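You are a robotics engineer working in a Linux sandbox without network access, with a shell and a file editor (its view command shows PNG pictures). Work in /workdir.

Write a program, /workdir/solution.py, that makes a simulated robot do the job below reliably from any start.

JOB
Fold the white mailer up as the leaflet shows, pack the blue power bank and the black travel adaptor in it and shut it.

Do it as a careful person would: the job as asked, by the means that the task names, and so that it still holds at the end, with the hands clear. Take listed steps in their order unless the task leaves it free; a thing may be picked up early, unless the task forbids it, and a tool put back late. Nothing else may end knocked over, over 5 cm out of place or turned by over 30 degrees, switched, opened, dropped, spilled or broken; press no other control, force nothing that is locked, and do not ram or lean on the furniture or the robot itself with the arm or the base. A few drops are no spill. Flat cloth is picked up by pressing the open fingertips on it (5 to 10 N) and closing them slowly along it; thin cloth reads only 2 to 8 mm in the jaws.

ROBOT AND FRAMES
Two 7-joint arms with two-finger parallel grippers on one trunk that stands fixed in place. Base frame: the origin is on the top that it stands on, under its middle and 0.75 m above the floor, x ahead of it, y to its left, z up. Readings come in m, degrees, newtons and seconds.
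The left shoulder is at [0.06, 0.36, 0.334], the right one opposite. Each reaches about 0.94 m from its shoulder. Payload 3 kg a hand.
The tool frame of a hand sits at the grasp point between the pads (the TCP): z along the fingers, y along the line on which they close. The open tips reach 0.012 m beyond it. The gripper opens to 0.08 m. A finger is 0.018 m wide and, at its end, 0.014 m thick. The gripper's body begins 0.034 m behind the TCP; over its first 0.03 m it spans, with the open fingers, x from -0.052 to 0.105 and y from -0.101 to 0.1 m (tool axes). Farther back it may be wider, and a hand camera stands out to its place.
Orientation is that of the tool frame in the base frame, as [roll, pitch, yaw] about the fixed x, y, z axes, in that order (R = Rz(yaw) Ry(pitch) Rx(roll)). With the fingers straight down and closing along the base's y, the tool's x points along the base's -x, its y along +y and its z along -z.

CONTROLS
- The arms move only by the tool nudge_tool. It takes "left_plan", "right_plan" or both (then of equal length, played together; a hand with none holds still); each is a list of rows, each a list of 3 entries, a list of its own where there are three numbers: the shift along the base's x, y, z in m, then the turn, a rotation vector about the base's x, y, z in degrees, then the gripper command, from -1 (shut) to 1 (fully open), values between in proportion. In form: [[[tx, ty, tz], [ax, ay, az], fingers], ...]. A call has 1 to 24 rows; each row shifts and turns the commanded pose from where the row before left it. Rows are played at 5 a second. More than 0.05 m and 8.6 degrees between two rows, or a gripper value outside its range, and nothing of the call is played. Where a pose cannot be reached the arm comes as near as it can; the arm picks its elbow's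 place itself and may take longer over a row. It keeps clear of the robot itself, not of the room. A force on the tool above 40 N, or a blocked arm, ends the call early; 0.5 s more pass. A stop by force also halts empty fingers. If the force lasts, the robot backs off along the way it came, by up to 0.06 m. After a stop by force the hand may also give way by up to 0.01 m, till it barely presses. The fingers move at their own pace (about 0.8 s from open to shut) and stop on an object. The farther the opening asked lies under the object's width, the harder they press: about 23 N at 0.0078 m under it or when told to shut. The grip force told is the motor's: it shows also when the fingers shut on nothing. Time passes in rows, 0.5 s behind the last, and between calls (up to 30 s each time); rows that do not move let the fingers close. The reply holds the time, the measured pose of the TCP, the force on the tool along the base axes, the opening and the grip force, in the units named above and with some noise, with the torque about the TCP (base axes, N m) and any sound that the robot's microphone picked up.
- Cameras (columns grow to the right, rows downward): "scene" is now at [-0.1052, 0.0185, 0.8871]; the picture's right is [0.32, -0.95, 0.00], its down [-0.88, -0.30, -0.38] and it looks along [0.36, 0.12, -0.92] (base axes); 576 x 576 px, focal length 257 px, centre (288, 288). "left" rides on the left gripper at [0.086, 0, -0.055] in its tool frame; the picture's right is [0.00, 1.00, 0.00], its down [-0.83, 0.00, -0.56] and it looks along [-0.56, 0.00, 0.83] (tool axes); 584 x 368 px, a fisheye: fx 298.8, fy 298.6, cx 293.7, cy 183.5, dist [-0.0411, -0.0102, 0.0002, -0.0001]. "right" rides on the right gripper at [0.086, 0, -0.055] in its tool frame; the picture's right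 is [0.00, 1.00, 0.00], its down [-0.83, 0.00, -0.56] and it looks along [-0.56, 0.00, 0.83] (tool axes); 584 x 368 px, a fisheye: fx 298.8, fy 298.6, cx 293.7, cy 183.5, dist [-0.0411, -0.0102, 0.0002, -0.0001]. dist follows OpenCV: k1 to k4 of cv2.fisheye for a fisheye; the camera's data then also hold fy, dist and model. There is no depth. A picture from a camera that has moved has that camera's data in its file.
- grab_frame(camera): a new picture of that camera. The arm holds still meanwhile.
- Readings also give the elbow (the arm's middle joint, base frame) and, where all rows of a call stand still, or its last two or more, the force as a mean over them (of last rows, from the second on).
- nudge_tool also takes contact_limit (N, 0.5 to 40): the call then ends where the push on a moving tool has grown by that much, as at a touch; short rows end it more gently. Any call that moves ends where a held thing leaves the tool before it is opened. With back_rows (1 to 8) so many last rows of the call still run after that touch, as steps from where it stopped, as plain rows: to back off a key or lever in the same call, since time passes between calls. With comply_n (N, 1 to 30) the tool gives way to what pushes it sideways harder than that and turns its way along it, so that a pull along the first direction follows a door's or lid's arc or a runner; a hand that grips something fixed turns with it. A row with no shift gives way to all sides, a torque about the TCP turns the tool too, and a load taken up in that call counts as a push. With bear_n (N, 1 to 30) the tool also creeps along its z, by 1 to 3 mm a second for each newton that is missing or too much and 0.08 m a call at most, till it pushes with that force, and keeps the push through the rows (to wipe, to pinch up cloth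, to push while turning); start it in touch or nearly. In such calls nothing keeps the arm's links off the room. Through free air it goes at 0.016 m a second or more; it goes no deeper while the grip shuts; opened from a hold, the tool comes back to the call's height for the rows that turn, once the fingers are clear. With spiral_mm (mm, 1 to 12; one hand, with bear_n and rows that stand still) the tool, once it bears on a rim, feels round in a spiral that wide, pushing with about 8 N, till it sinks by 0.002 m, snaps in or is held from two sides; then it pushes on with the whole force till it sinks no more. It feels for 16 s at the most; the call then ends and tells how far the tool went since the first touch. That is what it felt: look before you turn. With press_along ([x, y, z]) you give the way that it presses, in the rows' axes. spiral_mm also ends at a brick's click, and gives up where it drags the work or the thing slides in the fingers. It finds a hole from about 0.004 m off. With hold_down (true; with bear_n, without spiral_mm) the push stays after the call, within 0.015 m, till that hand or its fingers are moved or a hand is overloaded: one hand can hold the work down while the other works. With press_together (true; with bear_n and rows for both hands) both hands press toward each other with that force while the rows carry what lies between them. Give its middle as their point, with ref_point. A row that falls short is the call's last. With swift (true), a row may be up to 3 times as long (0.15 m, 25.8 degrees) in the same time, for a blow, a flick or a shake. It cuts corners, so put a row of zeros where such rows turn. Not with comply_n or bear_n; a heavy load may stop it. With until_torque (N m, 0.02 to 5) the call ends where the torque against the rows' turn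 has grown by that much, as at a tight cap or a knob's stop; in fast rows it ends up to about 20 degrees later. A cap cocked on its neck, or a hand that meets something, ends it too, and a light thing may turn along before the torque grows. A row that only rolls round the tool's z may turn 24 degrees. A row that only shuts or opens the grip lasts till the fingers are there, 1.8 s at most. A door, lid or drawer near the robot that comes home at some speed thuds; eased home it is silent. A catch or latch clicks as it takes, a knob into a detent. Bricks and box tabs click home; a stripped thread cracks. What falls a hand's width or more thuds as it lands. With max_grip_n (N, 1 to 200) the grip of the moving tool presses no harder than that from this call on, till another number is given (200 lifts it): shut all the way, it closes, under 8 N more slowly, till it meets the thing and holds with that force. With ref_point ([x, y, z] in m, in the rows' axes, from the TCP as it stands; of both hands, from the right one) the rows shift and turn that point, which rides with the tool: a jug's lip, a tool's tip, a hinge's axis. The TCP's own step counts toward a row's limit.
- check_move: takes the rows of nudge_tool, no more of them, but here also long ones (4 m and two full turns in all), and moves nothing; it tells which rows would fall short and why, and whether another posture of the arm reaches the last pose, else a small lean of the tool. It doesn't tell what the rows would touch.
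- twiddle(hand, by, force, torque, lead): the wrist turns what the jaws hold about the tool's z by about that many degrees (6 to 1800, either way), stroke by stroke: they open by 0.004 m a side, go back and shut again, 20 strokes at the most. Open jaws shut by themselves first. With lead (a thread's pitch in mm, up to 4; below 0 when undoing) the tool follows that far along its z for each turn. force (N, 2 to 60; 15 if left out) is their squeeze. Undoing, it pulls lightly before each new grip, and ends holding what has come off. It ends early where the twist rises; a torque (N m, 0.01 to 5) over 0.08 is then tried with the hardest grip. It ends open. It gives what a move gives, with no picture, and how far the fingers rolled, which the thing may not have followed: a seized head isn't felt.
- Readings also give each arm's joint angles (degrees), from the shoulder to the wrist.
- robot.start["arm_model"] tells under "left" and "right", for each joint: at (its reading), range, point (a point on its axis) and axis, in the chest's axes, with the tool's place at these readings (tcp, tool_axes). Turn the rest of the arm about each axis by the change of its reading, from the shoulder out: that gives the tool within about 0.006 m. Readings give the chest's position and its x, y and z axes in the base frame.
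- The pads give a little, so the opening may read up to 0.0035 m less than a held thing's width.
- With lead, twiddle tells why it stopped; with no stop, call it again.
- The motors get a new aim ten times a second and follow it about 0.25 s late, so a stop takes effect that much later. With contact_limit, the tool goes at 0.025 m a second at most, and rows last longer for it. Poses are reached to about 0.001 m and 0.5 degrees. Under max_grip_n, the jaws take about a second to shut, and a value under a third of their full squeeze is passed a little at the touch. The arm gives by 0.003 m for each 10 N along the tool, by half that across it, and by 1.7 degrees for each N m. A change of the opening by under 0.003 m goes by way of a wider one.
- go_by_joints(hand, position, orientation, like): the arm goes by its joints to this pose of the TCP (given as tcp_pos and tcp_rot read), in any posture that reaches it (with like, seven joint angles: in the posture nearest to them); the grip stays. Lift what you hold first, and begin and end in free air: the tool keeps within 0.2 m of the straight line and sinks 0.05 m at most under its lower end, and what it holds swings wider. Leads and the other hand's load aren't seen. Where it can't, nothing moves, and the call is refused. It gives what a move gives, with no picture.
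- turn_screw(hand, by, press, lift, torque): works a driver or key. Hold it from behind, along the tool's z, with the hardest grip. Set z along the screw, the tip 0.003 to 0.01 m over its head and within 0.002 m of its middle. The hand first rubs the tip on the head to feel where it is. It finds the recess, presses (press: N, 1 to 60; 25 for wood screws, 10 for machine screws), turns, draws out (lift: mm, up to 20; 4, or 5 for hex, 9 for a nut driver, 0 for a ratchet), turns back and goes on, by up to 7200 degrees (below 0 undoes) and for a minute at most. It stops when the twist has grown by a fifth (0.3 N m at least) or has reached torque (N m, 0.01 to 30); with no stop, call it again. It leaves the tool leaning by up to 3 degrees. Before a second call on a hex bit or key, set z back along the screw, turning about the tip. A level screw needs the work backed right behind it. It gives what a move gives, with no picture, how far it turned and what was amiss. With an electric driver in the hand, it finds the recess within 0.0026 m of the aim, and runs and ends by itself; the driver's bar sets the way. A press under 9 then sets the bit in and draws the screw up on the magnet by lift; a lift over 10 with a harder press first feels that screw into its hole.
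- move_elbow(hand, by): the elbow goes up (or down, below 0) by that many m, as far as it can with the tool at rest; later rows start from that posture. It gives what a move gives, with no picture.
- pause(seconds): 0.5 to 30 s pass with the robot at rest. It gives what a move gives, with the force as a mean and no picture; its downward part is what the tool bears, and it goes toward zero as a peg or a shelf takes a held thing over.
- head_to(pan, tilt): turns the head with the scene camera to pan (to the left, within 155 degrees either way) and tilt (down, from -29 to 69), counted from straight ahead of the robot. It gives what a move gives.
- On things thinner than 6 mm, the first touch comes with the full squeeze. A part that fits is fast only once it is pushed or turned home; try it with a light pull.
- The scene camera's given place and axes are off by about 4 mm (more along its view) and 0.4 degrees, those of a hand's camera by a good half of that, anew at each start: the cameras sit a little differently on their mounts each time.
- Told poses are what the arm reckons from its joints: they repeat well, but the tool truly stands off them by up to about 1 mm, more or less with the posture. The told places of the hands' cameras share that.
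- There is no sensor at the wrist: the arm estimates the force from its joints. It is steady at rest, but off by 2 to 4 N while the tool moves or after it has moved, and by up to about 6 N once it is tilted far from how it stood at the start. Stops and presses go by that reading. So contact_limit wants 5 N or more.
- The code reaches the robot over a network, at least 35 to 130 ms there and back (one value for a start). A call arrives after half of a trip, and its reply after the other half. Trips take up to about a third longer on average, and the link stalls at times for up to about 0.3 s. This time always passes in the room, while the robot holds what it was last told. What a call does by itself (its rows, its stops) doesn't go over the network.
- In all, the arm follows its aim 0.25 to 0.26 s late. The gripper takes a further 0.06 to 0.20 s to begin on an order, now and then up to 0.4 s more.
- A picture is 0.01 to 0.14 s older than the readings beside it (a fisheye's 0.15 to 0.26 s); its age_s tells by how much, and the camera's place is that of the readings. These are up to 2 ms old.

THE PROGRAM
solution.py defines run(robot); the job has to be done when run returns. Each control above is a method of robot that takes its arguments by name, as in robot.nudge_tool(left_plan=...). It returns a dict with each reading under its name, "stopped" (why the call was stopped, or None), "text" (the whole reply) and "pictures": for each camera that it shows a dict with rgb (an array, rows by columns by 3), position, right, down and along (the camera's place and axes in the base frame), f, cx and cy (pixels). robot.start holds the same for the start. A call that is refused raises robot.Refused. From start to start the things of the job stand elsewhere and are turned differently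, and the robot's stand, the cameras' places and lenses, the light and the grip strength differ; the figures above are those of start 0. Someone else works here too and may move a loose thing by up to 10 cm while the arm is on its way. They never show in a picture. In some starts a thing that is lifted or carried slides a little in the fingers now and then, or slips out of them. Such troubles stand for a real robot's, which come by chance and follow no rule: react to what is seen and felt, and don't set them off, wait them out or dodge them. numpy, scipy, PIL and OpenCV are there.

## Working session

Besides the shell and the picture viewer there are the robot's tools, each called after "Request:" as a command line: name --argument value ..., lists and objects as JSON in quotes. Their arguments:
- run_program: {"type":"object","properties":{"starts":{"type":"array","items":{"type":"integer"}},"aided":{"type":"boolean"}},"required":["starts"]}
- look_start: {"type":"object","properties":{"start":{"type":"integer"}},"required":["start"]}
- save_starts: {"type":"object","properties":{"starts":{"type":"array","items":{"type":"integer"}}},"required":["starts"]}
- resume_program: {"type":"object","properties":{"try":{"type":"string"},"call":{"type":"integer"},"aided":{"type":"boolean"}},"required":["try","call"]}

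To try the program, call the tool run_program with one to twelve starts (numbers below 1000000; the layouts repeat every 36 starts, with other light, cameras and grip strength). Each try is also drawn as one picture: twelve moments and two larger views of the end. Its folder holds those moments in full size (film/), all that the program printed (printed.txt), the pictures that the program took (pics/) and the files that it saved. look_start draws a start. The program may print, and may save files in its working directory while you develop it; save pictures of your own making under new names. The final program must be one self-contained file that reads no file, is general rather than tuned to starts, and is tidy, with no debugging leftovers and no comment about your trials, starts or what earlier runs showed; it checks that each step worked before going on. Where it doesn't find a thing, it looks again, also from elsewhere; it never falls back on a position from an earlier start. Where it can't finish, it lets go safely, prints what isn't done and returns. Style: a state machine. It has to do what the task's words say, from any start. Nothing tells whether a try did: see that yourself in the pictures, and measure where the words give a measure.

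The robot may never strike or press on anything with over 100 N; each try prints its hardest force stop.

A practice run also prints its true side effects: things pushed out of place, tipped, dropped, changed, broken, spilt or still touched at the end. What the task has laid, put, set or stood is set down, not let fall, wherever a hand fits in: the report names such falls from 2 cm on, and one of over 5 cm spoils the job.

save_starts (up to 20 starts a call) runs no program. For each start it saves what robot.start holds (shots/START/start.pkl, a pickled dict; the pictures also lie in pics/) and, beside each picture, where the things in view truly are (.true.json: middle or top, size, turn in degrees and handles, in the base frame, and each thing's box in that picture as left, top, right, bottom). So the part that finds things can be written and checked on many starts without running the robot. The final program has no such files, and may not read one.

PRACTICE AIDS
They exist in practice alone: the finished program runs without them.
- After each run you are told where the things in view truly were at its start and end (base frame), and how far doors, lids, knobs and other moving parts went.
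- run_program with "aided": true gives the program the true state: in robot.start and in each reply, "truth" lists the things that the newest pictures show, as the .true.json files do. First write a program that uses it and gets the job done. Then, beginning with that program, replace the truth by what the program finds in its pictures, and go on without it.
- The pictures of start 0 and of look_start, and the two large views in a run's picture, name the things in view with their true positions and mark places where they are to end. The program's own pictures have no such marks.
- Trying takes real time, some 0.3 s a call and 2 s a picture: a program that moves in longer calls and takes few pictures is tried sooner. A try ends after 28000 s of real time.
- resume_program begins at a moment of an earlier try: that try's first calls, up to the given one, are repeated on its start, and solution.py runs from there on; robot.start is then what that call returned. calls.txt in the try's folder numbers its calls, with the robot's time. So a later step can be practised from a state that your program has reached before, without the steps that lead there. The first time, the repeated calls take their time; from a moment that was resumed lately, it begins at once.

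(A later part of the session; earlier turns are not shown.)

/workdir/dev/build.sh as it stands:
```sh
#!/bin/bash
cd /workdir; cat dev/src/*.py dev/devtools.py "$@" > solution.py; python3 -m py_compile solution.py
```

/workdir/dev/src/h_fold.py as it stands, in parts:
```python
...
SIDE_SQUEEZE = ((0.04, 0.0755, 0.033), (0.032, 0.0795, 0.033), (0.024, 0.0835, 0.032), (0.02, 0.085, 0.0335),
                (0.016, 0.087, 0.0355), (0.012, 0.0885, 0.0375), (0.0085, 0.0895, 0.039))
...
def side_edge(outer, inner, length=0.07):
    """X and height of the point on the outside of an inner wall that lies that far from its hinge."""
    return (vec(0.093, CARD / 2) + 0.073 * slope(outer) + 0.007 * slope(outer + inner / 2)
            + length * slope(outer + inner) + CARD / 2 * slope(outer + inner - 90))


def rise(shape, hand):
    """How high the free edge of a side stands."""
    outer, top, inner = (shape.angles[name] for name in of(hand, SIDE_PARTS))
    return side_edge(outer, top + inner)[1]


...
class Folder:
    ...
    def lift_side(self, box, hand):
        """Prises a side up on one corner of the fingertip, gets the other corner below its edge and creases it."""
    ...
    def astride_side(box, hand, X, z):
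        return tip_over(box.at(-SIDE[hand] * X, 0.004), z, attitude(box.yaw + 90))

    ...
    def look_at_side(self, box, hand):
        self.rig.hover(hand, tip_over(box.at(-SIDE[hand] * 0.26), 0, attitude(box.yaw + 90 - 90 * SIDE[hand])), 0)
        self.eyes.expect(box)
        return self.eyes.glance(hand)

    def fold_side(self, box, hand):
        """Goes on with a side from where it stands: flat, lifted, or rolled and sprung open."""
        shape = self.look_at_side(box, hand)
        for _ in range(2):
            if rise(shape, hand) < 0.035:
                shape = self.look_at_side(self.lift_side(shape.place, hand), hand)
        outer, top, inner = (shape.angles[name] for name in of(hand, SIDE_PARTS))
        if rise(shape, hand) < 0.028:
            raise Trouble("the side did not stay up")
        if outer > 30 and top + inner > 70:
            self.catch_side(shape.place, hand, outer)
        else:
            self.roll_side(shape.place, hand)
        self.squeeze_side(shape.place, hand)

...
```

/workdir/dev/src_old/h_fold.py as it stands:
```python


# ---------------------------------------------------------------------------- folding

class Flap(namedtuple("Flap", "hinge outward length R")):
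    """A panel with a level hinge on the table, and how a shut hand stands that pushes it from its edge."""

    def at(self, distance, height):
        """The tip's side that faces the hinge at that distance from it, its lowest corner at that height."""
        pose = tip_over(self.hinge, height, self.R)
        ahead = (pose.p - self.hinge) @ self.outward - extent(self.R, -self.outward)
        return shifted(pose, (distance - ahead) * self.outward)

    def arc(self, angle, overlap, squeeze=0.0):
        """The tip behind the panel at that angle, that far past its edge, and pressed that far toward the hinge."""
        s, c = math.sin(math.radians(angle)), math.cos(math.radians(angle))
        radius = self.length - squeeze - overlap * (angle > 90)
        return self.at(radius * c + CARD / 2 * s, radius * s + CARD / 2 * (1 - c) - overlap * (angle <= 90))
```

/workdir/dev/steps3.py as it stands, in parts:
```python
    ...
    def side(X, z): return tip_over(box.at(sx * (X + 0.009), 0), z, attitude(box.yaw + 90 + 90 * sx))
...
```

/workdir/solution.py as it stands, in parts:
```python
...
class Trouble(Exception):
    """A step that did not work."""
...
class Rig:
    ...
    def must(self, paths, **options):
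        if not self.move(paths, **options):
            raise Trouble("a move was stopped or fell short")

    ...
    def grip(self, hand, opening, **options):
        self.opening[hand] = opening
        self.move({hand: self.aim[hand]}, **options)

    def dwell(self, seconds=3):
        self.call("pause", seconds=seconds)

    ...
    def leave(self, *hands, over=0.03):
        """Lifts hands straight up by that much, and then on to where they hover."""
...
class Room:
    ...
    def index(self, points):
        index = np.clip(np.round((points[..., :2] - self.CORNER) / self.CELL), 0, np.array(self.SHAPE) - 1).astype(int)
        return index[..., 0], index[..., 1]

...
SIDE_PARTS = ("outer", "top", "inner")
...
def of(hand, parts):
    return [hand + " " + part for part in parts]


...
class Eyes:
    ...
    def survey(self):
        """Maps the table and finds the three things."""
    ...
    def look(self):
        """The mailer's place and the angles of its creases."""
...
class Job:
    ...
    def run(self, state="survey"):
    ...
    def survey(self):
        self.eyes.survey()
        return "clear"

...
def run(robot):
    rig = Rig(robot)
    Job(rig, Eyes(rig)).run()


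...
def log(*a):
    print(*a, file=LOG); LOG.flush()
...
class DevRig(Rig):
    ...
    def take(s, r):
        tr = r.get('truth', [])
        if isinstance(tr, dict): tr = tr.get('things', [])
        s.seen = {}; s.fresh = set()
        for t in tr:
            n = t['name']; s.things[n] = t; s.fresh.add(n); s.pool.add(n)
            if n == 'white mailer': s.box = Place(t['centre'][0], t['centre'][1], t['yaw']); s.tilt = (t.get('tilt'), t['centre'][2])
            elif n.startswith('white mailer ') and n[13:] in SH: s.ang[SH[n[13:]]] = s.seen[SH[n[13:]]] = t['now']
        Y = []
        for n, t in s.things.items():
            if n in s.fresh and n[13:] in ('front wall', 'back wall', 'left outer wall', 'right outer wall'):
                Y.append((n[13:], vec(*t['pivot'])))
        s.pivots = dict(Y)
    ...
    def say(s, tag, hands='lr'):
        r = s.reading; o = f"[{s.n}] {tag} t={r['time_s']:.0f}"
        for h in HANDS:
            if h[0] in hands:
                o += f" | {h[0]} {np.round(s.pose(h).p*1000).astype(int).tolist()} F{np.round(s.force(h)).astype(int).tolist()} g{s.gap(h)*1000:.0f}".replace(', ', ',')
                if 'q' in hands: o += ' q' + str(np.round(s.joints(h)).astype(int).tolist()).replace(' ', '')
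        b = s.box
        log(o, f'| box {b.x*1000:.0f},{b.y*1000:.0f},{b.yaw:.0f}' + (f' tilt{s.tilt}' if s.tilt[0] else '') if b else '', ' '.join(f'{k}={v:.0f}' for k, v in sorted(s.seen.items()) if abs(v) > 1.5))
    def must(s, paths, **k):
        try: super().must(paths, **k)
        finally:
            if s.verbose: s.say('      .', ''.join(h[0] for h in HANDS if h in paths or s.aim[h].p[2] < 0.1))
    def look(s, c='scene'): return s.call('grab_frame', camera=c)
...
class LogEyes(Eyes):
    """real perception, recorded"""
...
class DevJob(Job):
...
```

```bash
cd /workdir; python3 - <<'E'
s=open('dev/src/h_fold.py').read()
old=s[s.index("        for _ in range(2):\n            if rise"):s.index("        if outer > 30 and")]
new='''        if not lifted(shape, hand):
            shape = self.look_at_side(self.lift_side(shape.place, hand), hand)
        if not lifted(shape, hand):
            raise Trouble("the side did not stay up")
        outer, top, inner = (shape.angles[name] for name in of(hand, SIDE_PARTS))
'''
s=s.replace(old,new)
s=s.replace('''def rise(shape, hand):
    """How high the free edge of a side stands."""''','''def lifted(shape, hand):
    """Whether a finger gets behind the free edge of a side."""''').replace("    return side_edge(outer, top + inner)[1]\n","    return side_edge(outer, top + inner)[1] > 0.043\n")
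open('dev/src/h_fold.py','w').write(s)
import json,glob
C={}
for L in range(36):
    for f in glob.glob('shots/%d/pics/*.true.json'%L):
        t=json.load(open(f)); t=t if isinstance(t,list) else t.get('things',t)
        for x in t:
            if x['name']=='white mailer': C[L]=x['centre'][:2]
print(C)
F={2:'right',4:'left',7:'right',10:'left'}
open('dev/forced.py','w').write('''
FORCE = %r
def experiment(robot):
    rig = DevRig(robot); job = DevJob(rig, LogEyes(rig)); F = job.folder; real = F.squeeze_side; todo = []
    def squeeze(box, hand):
        if hand in todo:
            todo.remove(hand); log('FORCED FAILURE', hand)
            rig.must({hand: F.astride_side(box, hand, 0.0715, 0.033)}, step=0.005); rig.clicks = 0
            for rig.opening[hand], X, z in SIDE_SQUEEZE[:2]: rig.must({hand: F.astride_side(box, hand, X, z)}, step=0.002, wait=1)
            rig.dwell(8); rig.grip(hand, 0.045); rig.leave(hand, over=0.055)
        else: real(box, hand)
    F.squeeze_side = squeeze; survey = job.survey
    def first():
        if rig.box is None: rig.look()
        todo.extend(h for p, h in FORCE if rig.box and math.hypot(rig.box.x - p[0], rig.box.y - p[1]) < 0.004)
        job.survey = survey; return survey()
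    job.survey = first
    job.run(); rig.look(); rig.say('end')
''' % [(C[L],h) for L,h in F.items()])
E
dev/build.sh dev/forced.py; python3 dev/mock.py -0.026 | grep -v aside | grep -v pack; tail -22 solution.py | head -3
```

```text
{0: [0.229, 0.227], 1: [0.191, -0.16], 2: [0.267, 0.232], 3: [0.175, 0.109], 4: [0.225, 0.307], 5: [0.212, 0.016], 6: [0.25, 0.211], 7: [0.239, 0.196], 8: [0.255, 0.166], 9: [0.078, 0.155], 10: [0.265, 0.287], 11: [0.24, 0.335], 12: [0.244, 0.17], 13: [0.22, 0.295], 14: [0.238, 0.278], 15: [0.235, 0.278], 16: [0.271, 0.351], 17: [0.185, 0.176], 18: [0.086, 0.193], 19: [0.094, 0.197], 20: [0.221, 0.158], 21: [0.139, 0.166], 22: [0.242, 0.196], 23: [0.234, 0.242], 24: [0.16, 0.188], 25: [0.226, 0.045], 26: [0.228, 0.082], 27: [0.078, 0.184], 28: [0.229, 0.246], 29: [0.258, 0.268], 30: [0.27, 0.329], 31: [0.248, 0.258], 32: [0.259, 0.372], 33: [0.231, 0.145], 34: [0.254, 0.207], 35: [0.226, 0.3]}
push t=18 0.145 0.148
drag t=24 0.112 0.168
tuck t=43 0.003 0.038
drag2 t=19 0.04 0.168
wings t=37 0.006 0.133
wingleft t=30 0.034 0.077
wingright t=30 0.04 0.105
back t=56 0.004 0.043
carryw t=17 0.168 0.168
front t=48 -0.006 0.143
front2 t=37 0.0 0.166
   UNREACHABLE earsleft left [0.3297 0.0033 0.0619]
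   UNREACHABLE earsleft left [0.3297 0.0033 0.0619]
earsleft t=56 0.073 0.109
   UNREACHABLE earsright right [0.3297 0.0317 0.0619]
   UNREACHABLE earsright right [0.3297 0.0317 0.0619]
earsright t=56 0.052 0.089
carry t=20 0.061 0.13
rside t=119 -0.004 0.001
lside t=124 -0.023 0.126
rcatch t=86 0.003 0.008
lcatch t=91 -0.015 0.126
rroll t=91 0.003 0.008
lroll t=96 -0.015 0.126
lid-79 t=30 0.136 0.136
lid36 t=46 -0.001 0.097
lid75 t=19 0.073 0.138
    rig.walls = eyes.room.walls(); eyes.fast = d.get('fast', of('left', LOCKED) + of('right', LOCKED)); rig.clicks = d.get('clicks', 2)
    eyes.places = {i: Place(*d['places'][i.name]) for i in ITEMS if i.name in d['places']}; eyes.shape = as_shape(np.array(d['shape']))
    rig.things = {**d['things'], **rig.things}; rig.ang = {**d['ang'], **rig.ang}; rig.box = rig.box or (d['box'] and Place(*d['box']))
```

Request:
run_program --starts '[36,41,48,52,55,60,38,40,43,46,45,57]' --aided true

```text
start 36: the program ran to its end; ended at 1178 s after 678 calls; force stops 1, the hardest at 40 N; side effects: none; picture: runs/072_start36/film.png
truly, at the start (base frame, m): white mailer middle [0.229, 0.227, 0.002], turned 122.0 degrees; blue power bank middle [0.151, -0.184, 0.011], turned -51.0 degrees; white mailer inside top [0.225, 0.225, 0.003], turned 122.0 degrees; black travel adaptor middle [0.314, 0.6, 0.013], turned -57.0 degrees; folded teal t-shirt middle [-0.004, 0.798, 0.031], turned 91.0 degrees; folded teal t-shirt middle [-0.013, 0.793, 0.01], turned 89.0 degrees; white mailer left inner wall middle [0.339, 0.049, 0.002], turned to 0.0 degrees (shut 90.0, open 0.0); white mailer left front ear middle [0.373, 0.178, 0.002], turned to -0.0 degrees (shut 90.0, open 0.0)
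truly, at the end (base frame, m): white mailer middle [0.272, -0.003, 0.002], turned -90.0 degrees; white mailer right wall top middle [0.271, -0.093, 0.075], turned to 81.2 degrees (shut 90.0, open 0.0); white mailer left wall top middle [0.273, 0.087, 0.075], turned to 79.8 degrees (shut 90.0, open 0.0); white mailer left back ear middle [0.307, 0.087, 0.037], turned to 89.6 degrees (shut 90.0, open 0.0); white mailer right outer wall middle [0.271, -0.097, 0.038], turned to 89.7 degrees (shut 90.0, open 0.0); white mailer right lid wing middle [0.274, -0.086, 0.045], turned to 89.2 degrees (shut 90.0, open 0.0); white mailer left outer wall middle [0.273, 0.09, 0.038], turned to 89.7 degrees (shut 90.0, open 0.0); white mailer right inner wall middle [0.271, -0.09, 0.04], turned to 98.2 degrees (shut 90.0, open 0.0); white mailer left inner wall middle [0.273, 0.083, 0.04], turned to 99.5 degrees (shut 90.0, open 0.0); white mailer back wall middle [0.334, -0.004, 0.038], turned to 89.8 degrees (shut 90.0, open 0.0); white mailer lid middle [0.274, -0.003, 0.072], turned to 92.4 degrees (shut 90.0, open 0.0)
truly, parts that move: white mailer left inner wall turns from 90 (shut) to 0 (open) degrees: 0 at the start, -1.8 to 110.2 on the way, 99.5 at the end; white mailer left front ear turns from 90 (shut) to 0 (open) degrees: -0 at the start, -14.2 to 146.5 on the way, 89.6 at the end; white mailer right front ear turns from 90 (shut) to 0 (open) degrees: -0 at the start, -8.9 to 147 on the way, 89.6 at the end; white mailer front wall turns from 90 (shut) to 0 (open) degrees: 0 at the start, 0 to 139.4 on the way, 89.9 at the end; white mailer right outer wall turns from 90 (shut) to 0 (open) degrees: 0 at the start, -0.5 to 90.3 on the way, 89.7 at the end; white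 mailer right wall top turns from 90 (shut) to 0 (open) degrees: 0 at the start, -0.1 to 99.8 on the way, 81.2 at the end; white mailer right inner wall turns from 90 (shut) to 0 (open) degrees: 0 at the start, 0 to 104.4 on the way, 98.2 at the end; white mailer left wall top turns from 90 (shut) to 0 (open) degrees: 0 at the start, -1.7 to 99.2 on the way, 79.8 at the end
Done.

start 41: the program ran to its end; ended at 1193 s after 686 calls; force stops 3, the hardest at 40 N; side effects: none; picture: runs/072_start41/film.png
truly, at the start (base frame, m): white mailer middle [0.212, 0.016, 0.002], turned 59.0 degrees; blue power bank middle [0.206, -0.252, 0.011], turned -46.0 degrees; white mailer inside top [0.208, 0.018, 0.003], turned 59.0 degrees; black travel adaptor middle [0.334, 0.416, 0.013], turned -58.0 degrees; white mailer right inner wall middle [0.32, 0.195, 0.002], turned to 0.0 degrees (shut 90.0, open 0.0); white mailer right wall top middle [0.3, 0.161, 0.002], turned to 0.0 degrees (shut 90.0, open 0.0); white mailer right front ear middle [0.355, 0.067, 0.002], turned to -0.0 degrees (shut 90.0, open 0.0); white mailer right outer wall middle [0.279, 0.127, 0.002], turned to 0.0 degrees (shut 90.0, open 0.0); white mailer front wall middle [0.295, -0.035, 0.002], turned to 0.0 degrees (shut 90.0, open 0.0); white mailer right back ear middle [0.19, 0.166, 0.002], turned to 0.0 degrees (shut 90.0, open 0.0)
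truly, at the end (base frame, m): white mailer middle [0.273, -0.003, 0.002], turned -90.0 degrees; white mailer right wall top middle [0.272, -0.093, 0.075], turned to 81.7 degrees (shut 90.0, open 0.0); white mailer left wall top middle [0.273, 0.087, 0.075], turned to 81.5 degrees (shut 90.0, open 0.0); white mailer right back ear middle [0.307, -0.093, 0.038], turned to 89.5 degrees (shut 90.0, open 0.0); white mailer left back ear middle [0.308, 0.087, 0.038], turned to 89.5 degrees (shut 90.0, open 0.0); white mailer right outer wall middle [0.272, -0.096, 0.038], turned to 89.7 degrees (shut 90.0, open 0.0); white mailer right lid wing middle [0.277, -0.085, 0.045], turned to 89.2 degrees (shut 90.0, open 0.0); white mailer left outer wall middle [0.273, 0.091, 0.038], turned to 89.7 degrees (shut 90.0, open 0.0); white mailer right inner wall middle [0.272, -0.089, 0.04], turned to 97.7 degrees (shut 90.0, open 0.0); white mailer left inner wall middle [0.273, 0.084, 0.04], turned to 97.9 degrees (shut 90.0, open 0.0); white mailer lid middle [0.277, -0.003, 0.072], turned to 94.1 degrees (shut 90.0, open 0.0); white mailer back wall middle [0.335, -0.003, 0.038], turned to 88.1 degrees (shut 90.0, open 0.0)
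truly, parts that move: white mailer right inner wall turns from 90 (shut) to 0 (open) degrees: 0 at the start, 0 to 99.2 on the way, 97.7 at the end; white mailer right wall top turns from 90 (shut) to 0 (open) degrees: 0 at the start, -0.1 to 99.8 on the way, 81.7 at the end; white mailer right front ear turns from 90 (shut) to 0 (open) degrees: -0 at the start, -8.4 to 146.8 on the way, 89.6 at the end; white mailer right outer wall turns from 90 (shut) to 0 (open) degrees: 0 at the start, -0.1 to 90.3 on the way, 89.7 at the end; white mailer front wall turns from 90 (shut) to 0 (open) degrees: 0 at the start, 0 to 139.1 on the way, 89.6 at the end; white mailer right back ear turns from 90 (shut) to 0 (open) degrees: 0 at the start, -0.6 to 153.5 on the way, 89.5 at the end; white mailer left front ear turns from 90 (shut) to 0 (open) degrees: -0 at the start, -8.4 to 147.3 on the way, 89.6 at the end; white mailer left outer wall turns from 90 (shut) to 0 (open) degrees: 0 at the start, -0.1 to 90.3 on the way, 89.7 at the end
While packing the power bank and the adaptor: the fingers did not get the black travel adaptor.
While packing the power bank and the adaptor: the black travel adaptor is not where it was.
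Done.

start 48: the program ran to its end; ended at 1290 s after 769 calls; force stops 2, the hardest at 40 N; side effects: none; picture: runs/072_start48/film.png
truly, at the start (base frame, m): white mailer middle [0.244, 0.17, 0.002], turned 64.0 degrees; blue power bank middle [0.184, -0.209, 0.011], turned 107.0 degrees; white mailer inside top [0.241, 0.172, 0.003], turned 64.0 degrees; black travel adaptor middle [0.248, 0.561, 0.013], turned 144.0 degrees; white mailer right inner wall middle [0.335, 0.358, 0.002], turned to 0.0 degrees (shut 90.0, open 0.0); white mailer right wall top middle [0.318, 0.323, 0.002], turned to 0.0 degrees (shut 90.0, open 0.0); white mailer right outer wall middle [0.301, 0.287, 0.002], turned to 0.0 degrees (shut 90.0, open 0.0); white mailer right front ear middle [0.382, 0.234, 0.002], turned to -0.0 degrees (shut 90.0, open 0.0); white mailer right back ear middle [0.208, 0.318, 0.002], turned to 0.0 degrees (shut 90.0, open 0.0); white mailer right lid wing middle [0.116, 0.353, 0.002], turned to 0.0 degrees (shut 90.0, open 0.0); white mailer front wall middle [0.332, 0.128, 0.002], turned to 0.0 degrees (shut 90.0, open 0.0); white mailer back wall middle [0.156, 0.212, 0.002], turned to -0.0 degrees (shut 90.0, open 0.0); white mailer left front ear middle [0.281, 0.022, 0.002], turned to -0.0 degrees (shut 90.0, open 0.0); white mailer lid middle [0.069, 0.254, 0.002], turned to -0.0 degrees (shut 90.0, open 0.0)
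truly, at the end (base frame, m): white mailer middle [0.269, -0.002, 0.002], turned -92.0 degrees; white mailer right wall top middle [0.267, -0.092, 0.075], turned to 80.3 degrees (shut 90.0, open 0.0); white mailer left wall top middle [0.272, 0.089, 0.075], turned to 82.9 degrees (shut 90.0, open 0.0); white mailer left back ear middle [0.306, 0.087, 0.036], turned to 89.6 degrees (shut 90.0, open 0.0); white mailer right outer wall middle [0.267, -0.095, 0.038], turned to 89.7 degrees (shut 90.0, open 0.0); white mailer left outer wall middle [0.272, 0.092, 0.038], turned to 89.7 degrees (shut 90.0, open 0.0); white mailer right lid wing middle [0.269, -0.084, 0.045], turned to 89.2 degrees (shut 90.0, open 0.0); white mailer right inner wall middle [0.267, -0.088, 0.04], turned to 99.0 degrees (shut 90.0, open 0.0); white mailer left inner wall middle [0.272, 0.085, 0.039], turned to 96.5 degrees (shut 90.0, open 0.0); white mailer back wall middle [0.331, -0.003, 0.038], turned to 90.5 degrees (shut 90.0, open 0.0); white mailer lid middle [0.27, -0.002, 0.072], turned to 91.7 degrees (shut 90.0, open 0.0)
truly, parts that move: white mailer right inner wall turns from 90 (shut) to 0 (open) degrees: 0 at the start, -0.2 to 106.1 on the way, 99 at the end; white mailer right wall top turns from 90 (shut) to 0 (open) degrees: 0 at the start, -0.2 to 99.6 on the way, 80.3 at the end; white mailer right outer wall turns from 90 (shut) to 0 (open) degrees: 0 at the start, -0.5 to 90.3 on the way, 89.7 at the end; white mailer right front ear turns from 90 (shut) to 0 (open) degrees: -0 at the start, -9.7 to 147.2 on the way, 89.6 at the end; white mailer right back ear turns from 90 (shut) to 0 (open) degrees: 0 at the start, -1.5 to 153.7 on the way, 89.6 at the end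; white mailer right lid wing turns from 90 (shut) to 0 (open) degrees: 0 at the start, 0 to 152.4 on the way, 89.2 at the end; white mailer front wall turns from 90 (shut) to 0 (open) degrees: 0 at the start, 0 to 139.7 on the way, 89.8 at the end; white mailer back wall turns from 90 (shut) to 0 (open) degrees: -0 at the start, -0 to 134.7 on the way, 90.5 at the end
Done.

start 52: the program ran to its end; ended at 1293 s after 712 calls; force stops 6, the hardest at 40 N; side effects: none; picture: runs/072_start52/film.png
truly, at the start (base frame, m): white mailer middle [0.271, 0.351, 0.002], turned 111.0 degrees; blue power bank middle [0.313, -0.063, 0.011], turned 160.0 degrees; white mailer inside top [0.267, 0.35, 0.003], turned 111.0 degrees; black travel adaptor middle [0.029, 0.696, 0.013], turned 41.0 degrees; white mailer left inner wall middle [0.347, 0.157, 0.002], turned to 0.0 degrees (shut 90.0, open 0.0); white mailer left wall top middle [0.333, 0.193, 0.002], turned to 0.0 degrees (shut 90.0, open 0.0); folded teal t-shirt middle [-0.004, 0.898, 0.031], turned 91.0 degrees; white mailer left front ear middle [0.404, 0.277, 0.002], turned to -0.0 degrees (shut 90.0, open 0.0); white mailer left outer wall middle [0.319, 0.23, 0.002], turned to 0.0 degrees (shut 90.0, open 0.0); folded teal t-shirt middle [-0.013, 0.893, 0.01], turned 89.0 degrees; white mailer left back ear middle [0.224, 0.206, 0.002], turned to 0.0 degrees (shut 90.0, open 0.0); white mailer front wall middle [0.362, 0.387, 0.002], turned to 0.0 degrees (shut 90.0, open 0.0); white mailer right inner wall middle [0.195, 0.546, 0.002], turned to 0.0 degrees (shut 90.0, open 0.0); white mailer left lid wing middle [0.13, 0.178, 0.002], turned to 0.0 degrees (shut 90.0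, open 0.0); white mailer right wall top middle [0.209, 0.509, 0.002], turned to 0.0 degrees (shut 90.0, open 0.0)
truly, at the end (base frame, m): white mailer middle [0.271, -0.002, 0.002], turned -90.0 degrees; white mailer right wall top middle [0.272, -0.092, 0.075], turned to 80.6 degrees (shut 90.0, open 0.0); white mailer left wall top middle [0.27, 0.088, 0.075], turned to 79.9 degrees (shut 90.0, open 0.0); white mailer left back ear middle [0.305, 0.088, 0.037], turned to 89.6 degrees (shut 90.0, open 0.0); white mailer right outer wall middle [0.272, -0.095, 0.038], turned to 89.7 degrees (shut 90.0, open 0.0); white mailer right lid wing middle [0.276, -0.084, 0.045], turned to 89.2 degrees (shut 90.0, open 0.0); white mailer left outer wall middle [0.27, 0.092, 0.038], turned to 89.7 degrees (shut 90.0, open 0.0); white mailer right inner wall middle [0.272, -0.088, 0.04], turned to 98.7 degrees (shut 90.0, open 0.0); white mailer left inner wall middle [0.271, 0.084, 0.04], turned to 99.5 degrees (shut 90.0, open 0.0); white mailer lid middle [0.275, -0.002, 0.072], turned to 93.7 degrees (shut 90.0, open 0.0); white mailer back wall middle [0.334, -0.001, 0.038], turned to 88.5 degrees (shut 90.0, open 0.0)
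truly, parts that move: white mailer left inner wall turns from 90 (shut) to 0 (open) degrees: 0 at the start, -1.2 to 109.5 on the way, 99.5 at the end; white mailer left wall top turns from 90 (shut) to 0 (open) degrees: 0 at the start, -1.6 to 99.3 on the way, 79.9 at the end; white mailer left front ear turns from 90 (shut) to 0 (open) degrees: -0 at the start, -8.4 to 147.2 on the way, 89.6 at the end; white mailer left outer wall turns from 90 (shut) to 0 (open) degrees: 0 at the start, -0.7 to 90.3 on the way, 89.7 at the end; white mailer left back ear turns from 90 (shut) to 0 (open) degrees: 0 at the start, -1.4 to 153.5 on the way, 89.6 at the end; white mailer front wall turns from 90 (shut) to 0 (open) degrees: 0 at the start, 0 to 139.1 on the way, 90.1 at the end; white mailer right inner wall turns from 90 (shut) to 0 (open) degrees: 0 at the start, -0.3 to 111 on the way, 98.7 at the end; white mailer left lid wing turns from 90 (shut) to 0 (open) degrees: 0 at the start, -0.2 to 150.8 on the way, 89.2 at the end
Done.

start 55: the program ran to its end; ended at 1044 s after 608 calls; force stops 1, the hardest at 40 N; side effects: none; picture: runs/072_start55/film.png
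truly, at the start (base frame, m): white mailer middle [0.094, 0.197, 0.002], turned -10.0 degrees; blue power bank middle [0.25, -0.121, 0.011], turned -97.0 degrees; white mailer inside top [0.095, 0.2, 0.003], turned -10.0 degrees; black travel adaptor middle [0.003, 0.641, 0.013], turned -72.0 degrees; folded teal t-shirt middle [-0.054, 0.848, 0.031], turned 91.0 degrees; folded teal t-shirt middle [-0.063, 0.843, 0.01], turned 89.0 degrees; white mailer right inner wall middle [0.3, 0.16, 0.002], turned to 0.0 degrees (shut 90.0, open 0.0); white mailer right wall top middle [0.261, 0.167, 0.002], turned to 0.0 degrees (shut 90.0, open 0.0); white mailer tuck flap middle [0.144, 0.479, 0.002], turned to -0.0 degrees (shut 90.0, open 0.0)
truly, at the end (base frame, m): white mailer middle [0.28, 0.0, 0.002], turned -90.0 degrees; blue power bank middle [0.284, 0.026, 0.014], turned -90.0 degrees; white mailer inside top [0.284, 0.0, 0.003], turned -90.0 degrees; black travel adaptor middle [0.003, 0.641, 0.013], turned -72.0 degrees; white mailer right lid wing middle [0.397, -0.084, 0.111], turned to 85.2 degrees (shut 90.0, open 0.0); white mailer left lid wing middle [0.397, 0.084, 0.111], turned to 86.7 degrees (shut 90.0, open 0.0); white mailer left wall top middle [0.28, 0.09, 0.075], turned to 79.7 degrees (shut 90.0, open 0.0); white mailer right wall top middle [0.28, -0.09, 0.075], turned to 80.9 degrees (shut 90.0, open 0.0); white mailer left back ear middle [0.314, 0.09, 0.037], turned to 89.6 degrees (shut 90.0, open 0.0); white mailer right back ear middle [0.314, -0.09, 0.037], turned to 89.6 degrees (shut 90.0, open 0.0); white mailer left outer wall middle [0.28, 0.093, 0.038], turned to 89.7 degrees (shut 90.0, open 0.0); white mailer right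 outer wall middle [0.28, -0.094, 0.038], turned to 89.7 degrees (shut 90.0, open 0.0); white mailer left inner wall middle [0.28, 0.086, 0.04], turned to 99.7 degrees (shut 90.0, open 0.0); white mailer right inner wall middle [0.28, -0.086, 0.04], turned to 98.4 degrees (shut 90.0, open 0.0); white mailer tuck flap middle [0.472, 0.0, 0.125], turned to 59.0 degrees (shut 90.0, open 0.0); white mailer lid middle [0.401, 0.0, 0.084], turned to -80.0 degrees (shut 90.0, open 0.0)
truly, parts that move: white mailer right inner wall turns from 90 (shut) to 0 (open) degrees: 0 at the start, -0.1 to 109.3 on the way, 98.4 at the end; white mailer right wall top turns from 90 (shut) to 0 (open) degrees: 0 at the start, 0 to 99.7 on the way, 80.9 at the end; white mailer tuck flap turns from 90 (shut) to 0 (open) degrees: -0 at the start, -0 to 108.7 on the way, 59 at the end; white mailer right lid wing turns from 90 (shut) to 0 (open) degrees: 0 at the start, 0 to 151 on the way, 85.2 at the end; white mailer right back ear turns from 90 (shut) to 0 (open) degrees: 0 at the start, -2.8 to 153.2 on the way, 89.6 at the end; white mailer lid turns from 90 (shut) to 0 (open) degrees: -0 at the start, -135 to 1.3 on the way, -80 at the end; white mailer right outer wall turns from 90 (shut) to 0 (open) degrees: 0 at the start, -0.1 to 90.3 on the way, 89.7 at the end; white mailer right front ear turns from 90 (shut) to 0 (open) degrees: -0 at the start, -8.7 to 147.5 on the way, 89.6 at the end
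While packing the power bank and the adaptor: the black travel adaptor is out of reach.
While packing the power bank and the adaptor: the black travel adaptor is out of reach.
While packing the power bank and the adaptor: the black travel adaptor is out of reach.
While packing the power bank and the adaptor: the black travel adaptor is out of reach.
While packing the power bank and the adaptor: the black travel adaptor is out of reach.
While packing the power bank and the adaptor: the black travel adaptor is out of reach.
While packing the power bank and the adaptor: the black travel adaptor is out of reach.
While packing the power bank and the adaptor: the black travel adaptor is out of reach.
While packing the power bank and the adaptor: the black travel adaptor is out of reach.
While packing the power bank and the adaptor: the black travel adaptor is out of reach.
While packing the power bank and the adaptor: the black travel adaptor is out of reach.
While packing the power bank and the adaptor: the black travel adaptor is out of reach.
While packing the power bank and the adaptor: the black travel adaptor is out of reach.
Not done: packing the power bank and the adaptor, shutting the lid.

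start 60: the program ran to its end; ended at 1237 s after 726 calls; force stops 2, the hardest at 40 N; side effects: none; picture: runs/072_start60/film.png
truly, at the start (base frame, m): white mailer middle [0.16, 0.188, 0.002], turned -140.0 degrees; blue power bank middle [0.12, 0.568, 0.011], turned -107.0 degrees; white mailer inside top [0.162, 0.185, 0.003], turned -140.0 degrees; black travel adaptor middle [0.089, -0.173, 0.013], turned -122.0 degrees; yellow long-sleeved t-shirt middle [0.565, 0.044, 0.024], its own corners (two of the hem, then the upper outer ends) [[0.627, 0.084, 0.009], [0.631, 0.044, 0.006], [0.601, -0.035, 0.008], [0.488, 0.052, 0.006]], the middle of its top edge [0.589, -0.038, 0.006], 18% lying open; laundry tray middle [0.56, 0.19, 0.02], turned -90.0 degrees; white mailer left lid wing middle [0.369, 0.111, 0.002], turned to 0.0 degrees (shut 90.0, open 0.0); white mailer tuck flap middle [0.346, -0.031, 0.002], turned to -0.0 degrees (shut 90.0, open 0.0); red t-shirt middle [0.552, 0.34, 0.023], its own corners (two of the hem, then the upper outer ends) [[0.636, 0.308, 0.007], [0.553, 0.295, 0.026], [0.521, 0.388, 0.006], [0.629, 0.224, 0.006]], the middle of its top edge [0.461, 0.346, 0.008], 25% lying open; white mailer lid middle [0.286, 0.04, 0.002], turned to -0.0 degrees (shut 90.0, open 0.0); white mailer left back ear middle [0.312, 0.191, 0.002], turned to 0.0 degrees (shut 90.0, open 0.0)
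truly, at the end (base frame, m): white mailer middle [0.272, -0.003, 0.002], turned -90.0 degrees; folded teal t-shirt middle [0.305, -0.398, 0.031], turned -89.0 degrees; red t-shirt middle [0.552, 0.34, 0.023], its own corners (two of the hem, then the upper outer ends) [[0.636, 0.308, 0.007], [0.553, 0.295, 0.026], [0.521, 0.388, 0.006], [0.629, 0.224, 0.006]], the middle of its top edge [0.461, 0.346, 0.008], 25% lying open; folded teal t-shirt middle [0.313, -0.393, 0.01], turned -91.0 degrees; laundry tray middle [0.56, 0.19, 0.02], turned -90.0 degrees; white mailer right wall top middle [0.272, -0.093, 0.075], turned to 81.4 degrees (shut 90.0, open 0.0); white mailer left wall top middle [0.272, 0.087, 0.075], turned to 80.4 degrees (shut 90.0, open 0.0); white mailer left back ear middle [0.306, 0.087, 0.037], turned to 89.6 degrees (shut 90.0, open 0.0); white mailer right outer wall middle [0.272, -0.097, 0.038], turned to 89.7 degrees (shut 90.0, open 0.0); white mailer right lid wing middle [0.276, -0.085, 0.045], turned to 89.2 degrees (shut 90.0, open 0.0); white mailer left outer wall middle [0.272, 0.09, 0.038], turned to 89.7 degrees (shut 90.0, open 0.0); white mailer right inner wall middle [0.272, -0.09, 0.04], turned to 97.9 degrees (shut 90.0, open 0.0); white mailer left inner wall middle [0.272, 0.083, 0.04], turned to 99.0 degrees (shut 90.0, open 0.0); yellow long-sleeved t-shirt middle [0.565, 0.044, 0.024], its own corners (two of the hem, then the upper outer ends) [[0.627, 0.084, 0.009], [0.631, 0.044, 0.006], [0.601, -0.035, 0.008], [0.488, 0.052, 0.006]], the middle of its top edge [0.589, -0.038, 0.006], 18% lying open; white mailer lid middle [0.275, -0.003, 0.072], turned to 93.2 degrees (shut 90.0, open 0.0); white mailer back wall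 middle [0.334, -0.003, 0.038], turned to 89.0 degrees (shut 90.0, open 0.0)
truly, parts that move: white mailer left lid wing turns from 90 (shut) to 0 (open) degrees: 0 at the start, -0.1 to 152.8 on the way, 89.2 at the end; white mailer tuck flap turns from 90 (shut) to 0 (open) degrees: -0 at the start, -0 to 114.6 on the way, 86.3 at the end; white mailer lid turns from 90 (shut) to 0 (open) degrees: -0 at the start, -134.6 to 93.2 on the way, 93.2 at the end; white mailer left back ear turns from 90 (shut) to 0 (open) degrees: 0 at the start, -0.9 to 153.2 on the way, 89.6 at the end; white mailer left inner wall turns from 90 (shut) to 0 (open) degrees: 0 at the start, 0 to 105.9 on the way, 99 at the end; white mailer left wall top turns from 90 (shut) to 0 (open) degrees: 0 at the start, 0 to 99.2 on the way, 80.4 at the end; white mailer left outer wall turns from 90 (shut) to 0 (open) degrees: 0 at the start, -0.1 to 90.3 on the way, 89.7 at the end; white mailer left front ear turns from 90 (shut) to 0 (open) degrees: -0 at the start, -7.9 to 147.2 on the way, 89.6 at the end
While packing the power bank and the adaptor: the blue power bank slipped out of the fingers.
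Done.

start 38: the program ran to its end; ended at 1192 s after 688 calls; force stops 2, the hardest at 40 N; side effects: none; picture: runs/072_start38/film.png
truly, at the start (base frame, m): white mailer middle [0.267, 0.232, 0.002], turned 101.0 degrees; blue power bank middle [0.192, -0.15, 0.011], turned 166.0 degrees; white mailer inside top [0.263, 0.231, 0.003], turned 101.0 degrees; black travel adaptor middle [0.245, 0.608, 0.013], turned 1.0 degrees; white mailer right front ear middle [0.34, 0.366, 0.002], turned to -0.0 degrees (shut 90.0, open 0.0); white mailer right inner wall middle [0.228, 0.438, 0.002], turned to 0.0 degrees (shut 90.0, open 0.0); white mailer right wall top middle [0.235, 0.399, 0.002], turned to 0.0 degrees (shut 90.0, open 0.0); white mailer right outer wall middle [0.243, 0.36, 0.002], turned to 0.0 degrees (shut 90.0, open 0.0); white mailer front wall middle [0.363, 0.25, 0.002], turned to 0.0 degrees (shut 90.0, open 0.0); white mailer left front ear middle [0.384, 0.134, 0.002], turned to -0.0 degrees (shut 90.0, open 0.0); white mailer right back ear middle [0.15, 0.33, 0.002], turned to 0.0 degrees (shut 90.0, open 0.0); white mailer left inner wall middle [0.305, 0.027, 0.002], turned to 0.0 degrees (shut 90.0, open 0.0); white mailer left wall top middle [0.298, 0.065, 0.002], turned to 0.0 degrees (shut 90.0, open 0.0)
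truly, at the end (base frame, m): white mailer middle [0.279, -0.001, 0.002], turned -90.0 degrees; blue power bank middle [0.286, 0.026, 0.014], turned 90.0 degrees; white mailer inside top [0.283, -0.001, 0.003], turned -90.0 degrees; white mailer right lid wing middle [0.397, -0.085, 0.111], turned to 85.9 degrees (shut 90.0, open 0.0); white mailer left lid wing middle [0.397, 0.083, 0.111], turned to 85.8 degrees (shut 90.0, open 0.0); white mailer right wall top middle [0.279, -0.091, 0.075], turned to 80.2 degrees (shut 90.0, open 0.0); white mailer left wall top middle [0.279, 0.089, 0.075], turned to 80.3 degrees (shut 90.0, open 0.0); white mailer right back ear middle [0.314, -0.091, 0.037], turned to 89.6 degrees (shut 90.0, open 0.0); white mailer left back ear middle [0.314, 0.089, 0.037], turned to 89.6 degrees (shut 90.0, open 0.0); white mailer right outer wall middle [0.279, -0.095, 0.038], turned to 89.7 degrees (shut 90.0, open 0.0); white mailer left outer wall middle [0.279, 0.092, 0.038], turned to 89.7 degrees (shut 90.0, open 0.0); white mailer right inner wall middle [0.279, -0.087, 0.04], turned to 99.2 degrees (shut 90.0, open 0.0); white mailer left inner wall middle [0.279, 0.085, 0.04], turned to 99.0 degrees (shut 90.0, open 0.0); white mailer tuck flap middle [0.473, -0.001, 0.124], turned to 58.5 degrees (shut 90.0, open 0.0); white mailer lid middle [0.402, -0.001, 0.084], turned to -79.3 degrees (shut 90.0, open 0.0); white mailer back wall middle [0.341, -0.001, 0.038], turned to 88.5 degrees (shut 90.0, open 0.0)
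truly, parts that move: white mailer right front ear turns from 90 (shut) to 0 (open) degrees: -0 at the start, -10 to 146.7 on the way, 89.6 at the end; white mailer right inner wall turns from 90 (shut) to 0 (open) degrees: 0 at the start, -0.2 to 110.3 on the way, 99.2 at the end; white mailer right wall top turns from 90 (shut) to 0 (open) degrees: 0 at the start, -0.1 to 99.7 on the way, 80.2 at the end; white mailer right outer wall turns from 90 (shut) to 0 (open) degrees: 0 at the start, -0.1 to 90.3 on the way, 89.7 at the end; white mailer front wall turns from 90 (shut) to 0 (open) degrees: 0 at the start, -0.3 to 139.9 on the way, 89.7 at the end; white mailer left front ear turns from 90 (shut) to 0 (open) degrees: -0 at the start, -10 to 147.6 on the way, 89.6 at the end; white mailer right back ear turns from 90 (shut) to 0 (open) degrees: 0 at the start, -1.3 to 153.7 on the way, 89.6 at the end; white mailer left inner wall turns from 90 (shut) to 0 (open) degrees: 0 at the start, -0.4 to 101.5 on the way, 99 at the end
While packing the power bank and the adaptor: the black travel adaptor is out of reach.
While packing the power bank and the adaptor: the black travel adaptor is out of reach.
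While packing the power bank and the adaptor: the black travel adaptor is out of reach.
While packing the power bank and the adaptor: the black travel adaptor is out of reach.
While packing the power bank and the adaptor: the black travel adaptor is out of reach.
While packing the power bank and the adaptor: the black travel adaptor is out of reach.
While packing the power bank and the adaptor: the black travel adaptor is out of reach.
While packing the power bank and the adaptor: the black travel adaptor is out of reach.
While packing the power bank and the adaptor: the black travel adaptor is out of reach.
While packing the power bank and the adaptor: the black travel adaptor is out of reach.
While packing the power bank and the adaptor: the black travel adaptor is out of reach.
While packing the power bank and the adaptor: the black travel adaptor is out of reach.
While packing the power bank and the adaptor: the black travel adaptor is out of reach.
Not done: packing the power bank and the adaptor, shutting the lid.

start 40: the program ran to its end; ended at 1432 s after 807 calls; force stops 6, the hardest at 40 N; side effects: none; picture: runs/072_start40/film.png
truly, at the start (base frame, m): white mailer middle [0.225, 0.307, 0.002], turned 110.0 degrees; blue power bank middle [0.157, -0.162, 0.011], turned 95.0 degrees; white mailer inside top [0.222, 0.306, 0.003], turned 110.0 degrees; black travel adaptor middle [0.238, 0.561, 0.013], turned 94.0 degrees; folded teal t-shirt middle [-0.004, 0.798, 0.031], turned 91.0 degrees; folded teal t-shirt middle [-0.013, 0.793, 0.01], turned 89.0 degrees; white mailer left front ear middle [0.357, 0.23, 0.002], turned to -0.0 degrees (shut 90.0, open 0.0); white mailer left inner wall middle [0.297, 0.111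, 0.002], turned to 0.0 degrees (shut 90.0, open 0.0); white mailer left wall top middle [0.284, 0.148, 0.002], turned to 0.0 degrees (shut 90.0, open 0.0); white mailer right inner wall middle [0.153, 0.504, 0.002], turned to 0.0 degrees (shut 90.0, open 0.0); white mailer left outer wall middle [0.27, 0.185, 0.002], turned to 0.0 degrees (shut 90.0, open 0.0); white mailer right wall top middle [0.167, 0.467, 0.002], turned to 0.0 degrees (shut 90.0, open 0.0); white mailer front wall middle [0.317, 0.341, 0.002], turned to 0.0 degrees (shut 90.0, open 0.0)
truly, at the end (base frame, m): white mailer middle [0.271, -0.001, 0.002], turned -90.0 degrees; white mailer right wall top middle [0.271, -0.091, 0.075], turned to 81.5 degrees (shut 90.0, open 0.0); white mailer left wall top middle [0.271, 0.089, 0.075], turned to 80.5 degrees (shut 90.0, open 0.0); white mailer left back ear middle [0.306, 0.089, 0.038], turned to 89.6 degrees (shut 90.0, open 0.0); white mailer right outer wall middle [0.271, -0.095, 0.038], turned to 89.7 degrees (shut 90.0, open 0.0); white mailer left outer wall middle [0.272, 0.092, 0.038], turned to 89.7 degrees (shut 90.0, open 0.0); white mailer right lid wing middle [0.275, -0.084, 0.045], turned to 89.2 degrees (shut 90.0, open 0.0); white mailer right inner wall middle [0.271, -0.088, 0.04], turned to 97.9 degrees (shut 90.0, open 0.0); white mailer left inner wall middle [0.271, 0.085, 0.04], turned to 98.9 degrees (shut 90.0, open 0.0); white mailer lid middle [0.275, -0.001, 0.072], turned to 93.9 degrees (shut 90.0, open 0.0); white mailer back wall middle [0.334, -0.002, 0.038], turned to 88.3 degrees (shut 90.0, open 0.0)
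truly, parts that move: white mailer left front ear turns from 90 (shut) to 0 (open) degrees: -0 at the start, -9.5 to 147 on the way, 89.6 at the end; white mailer left inner wall turns from 90 (shut) to 0 (open) degrees: 0 at the start, -0.2 to 102.9 on the way, 98.9 at the end; white mailer left wall top turns from 90 (shut) to 0 (open) degrees: 0 at the start, -0.2 to 99.2 on the way, 80.5 at the end; white mailer right inner wall turns from 90 (shut) to 0 (open) degrees: 0 at the start, -0.1 to 108.1 on the way, 97.9 at the end; white mailer left outer wall turns from 90 (shut) to 0 (open) degrees: 0 at the start, -0.1 to 90.3 on the way, 89.7 at the end; white mailer right wall top turns from 90 (shut) to 0 (open) degrees: 0 at the start, 0 to 99.6 on the way, 81.5 at the end; white mailer front wall turns from 90 (shut) to 0 (open) degrees: 0 at the start, -0.3 to 139.7 on the way, 89.5 at the end; white mailer right front ear turns from 90 (shut) to 0 (open) degrees: -0 at the start, -9.5 to 147.1 on the way, 89.6 at the end
Done.

start 43: the program ran to its end; ended at 1416 s after 798 calls; force stops 2, the hardest at 40 N; side effects: none; picture: runs/072_start43/film.png
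truly, at the start (base frame, m): white mailer middle [0.239, 0.196, 0.002], turned 108.0 degrees; blue power bank middle [0.257, -0.156, 0.011], turned -61.0 degrees; white mailer inside top [0.236, 0.194, 0.003], turned 108.0 degrees; black travel adaptor middle [0.222, 0.56, 0.013], turned -123.0 degrees; folded teal t-shirt middle [-0.004, 0.798, 0.031], turned 91.0 degrees; folded teal t-shirt middle [-0.013, 0.793, 0.01], turned 89.0 degrees; white mailer left front ear middle [0.368, 0.115, 0.002], turned to -0.0 degrees (shut 90.0, open 0.0); white mailer left inner wall middle [0.306, -0.003, 0.002], turned to 0.0 degrees (shut 90.0, open 0.0); white mailer left wall top middle [0.293, 0.034, 0.002], turned to 0.0 degrees (shut 90.0, open 0.0); white mailer left outer wall middle [0.281, 0.072, 0.002], turned to 0.0 degrees (shut 90.0, open 0.0); white mailer front wall middle [0.332, 0.227, 0.002], turned to 0.0 degrees (shut 90.0, open 0.0)
truly, at the end (base frame, m): white mailer middle [0.27, -0.001, 0.002], turned -91.0 degrees; white mailer left wall top middle [0.272, 0.089, 0.075], turned to 80.6 degrees (shut 90.0, open 0.0); white mailer right wall top middle [0.268, -0.091, 0.075], turned to 80.9 degrees (shut 90.0, open 0.0); white mailer left back ear middle [0.306, 0.089, 0.037], turned to 89.6 degrees (shut 90.0, open 0.0); white mailer left outer wall middle [0.272, 0.093, 0.038], turned to 89.7 degrees (shut 90.0, open 0.0); white mailer right outer wall middle [0.268, -0.094, 0.038], turned to 89.7 degrees (shut 90.0, open 0.0); white mailer right lid wing middle [0.273, -0.083, 0.045], turned to 89.2 degrees (shut 90.0, open 0.0); white mailer left inner wall middle [0.271, 0.086, 0.04], turned to 98.8 degrees (shut 90.0, open 0.0);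 white mailer right inner wall middle [0.268, -0.087, 0.04], turned to 98.5 degrees (shut 90.0, open 0.0); white mailer back wall middle [0.332, -0.002, 0.038], turned to 88.6 degrees (shut 90.0, open 0.0); white mailer lid middle [0.273, -0.001, 0.072], turned to 93.6 degrees (shut 90.0, open 0.0)
truly, parts that move: white mailer left front ear turns from 90 (shut) to 0 (open) degrees: -0 at the start, -14.3 to 147 on the way, 89.6 at the end; white mailer left inner wall turns from 90 (shut) to 0 (open) degrees: 0 at the start, -1.2 to 109.1 on the way, 98.8 at the end; white mailer left wall top turns from 90 (shut) to 0 (open) degrees: 0 at the start, -1 to 99.5 on the way, 80.6 at the end; white mailer left outer wall turns from 90 (shut) to 0 (open) degrees: 0 at the start, -0.1 to 90.3 on the way, 89.7 at the end; white mailer front wall turns from 90 (shut) to 0 (open) degrees: 0 at the start, 0 to 139.1 on the way, 89.7 at the end; white mailer right front ear turns from 90 (shut) to 0 (open) degrees: -0 at the start, -8.3 to 146.8 on the way, 89.6 at the end; white mailer right wall top turns from 90 (shut) to 0 (open) degrees: 0 at the start, -0.1 to 99.8 on the way, 80.9 at the end; white mailer right inner wall turns from 90 (shut) to 0 (open) degrees: 0 at the start, 0 to 110.6 on the way, 98.5 at the end
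Done.

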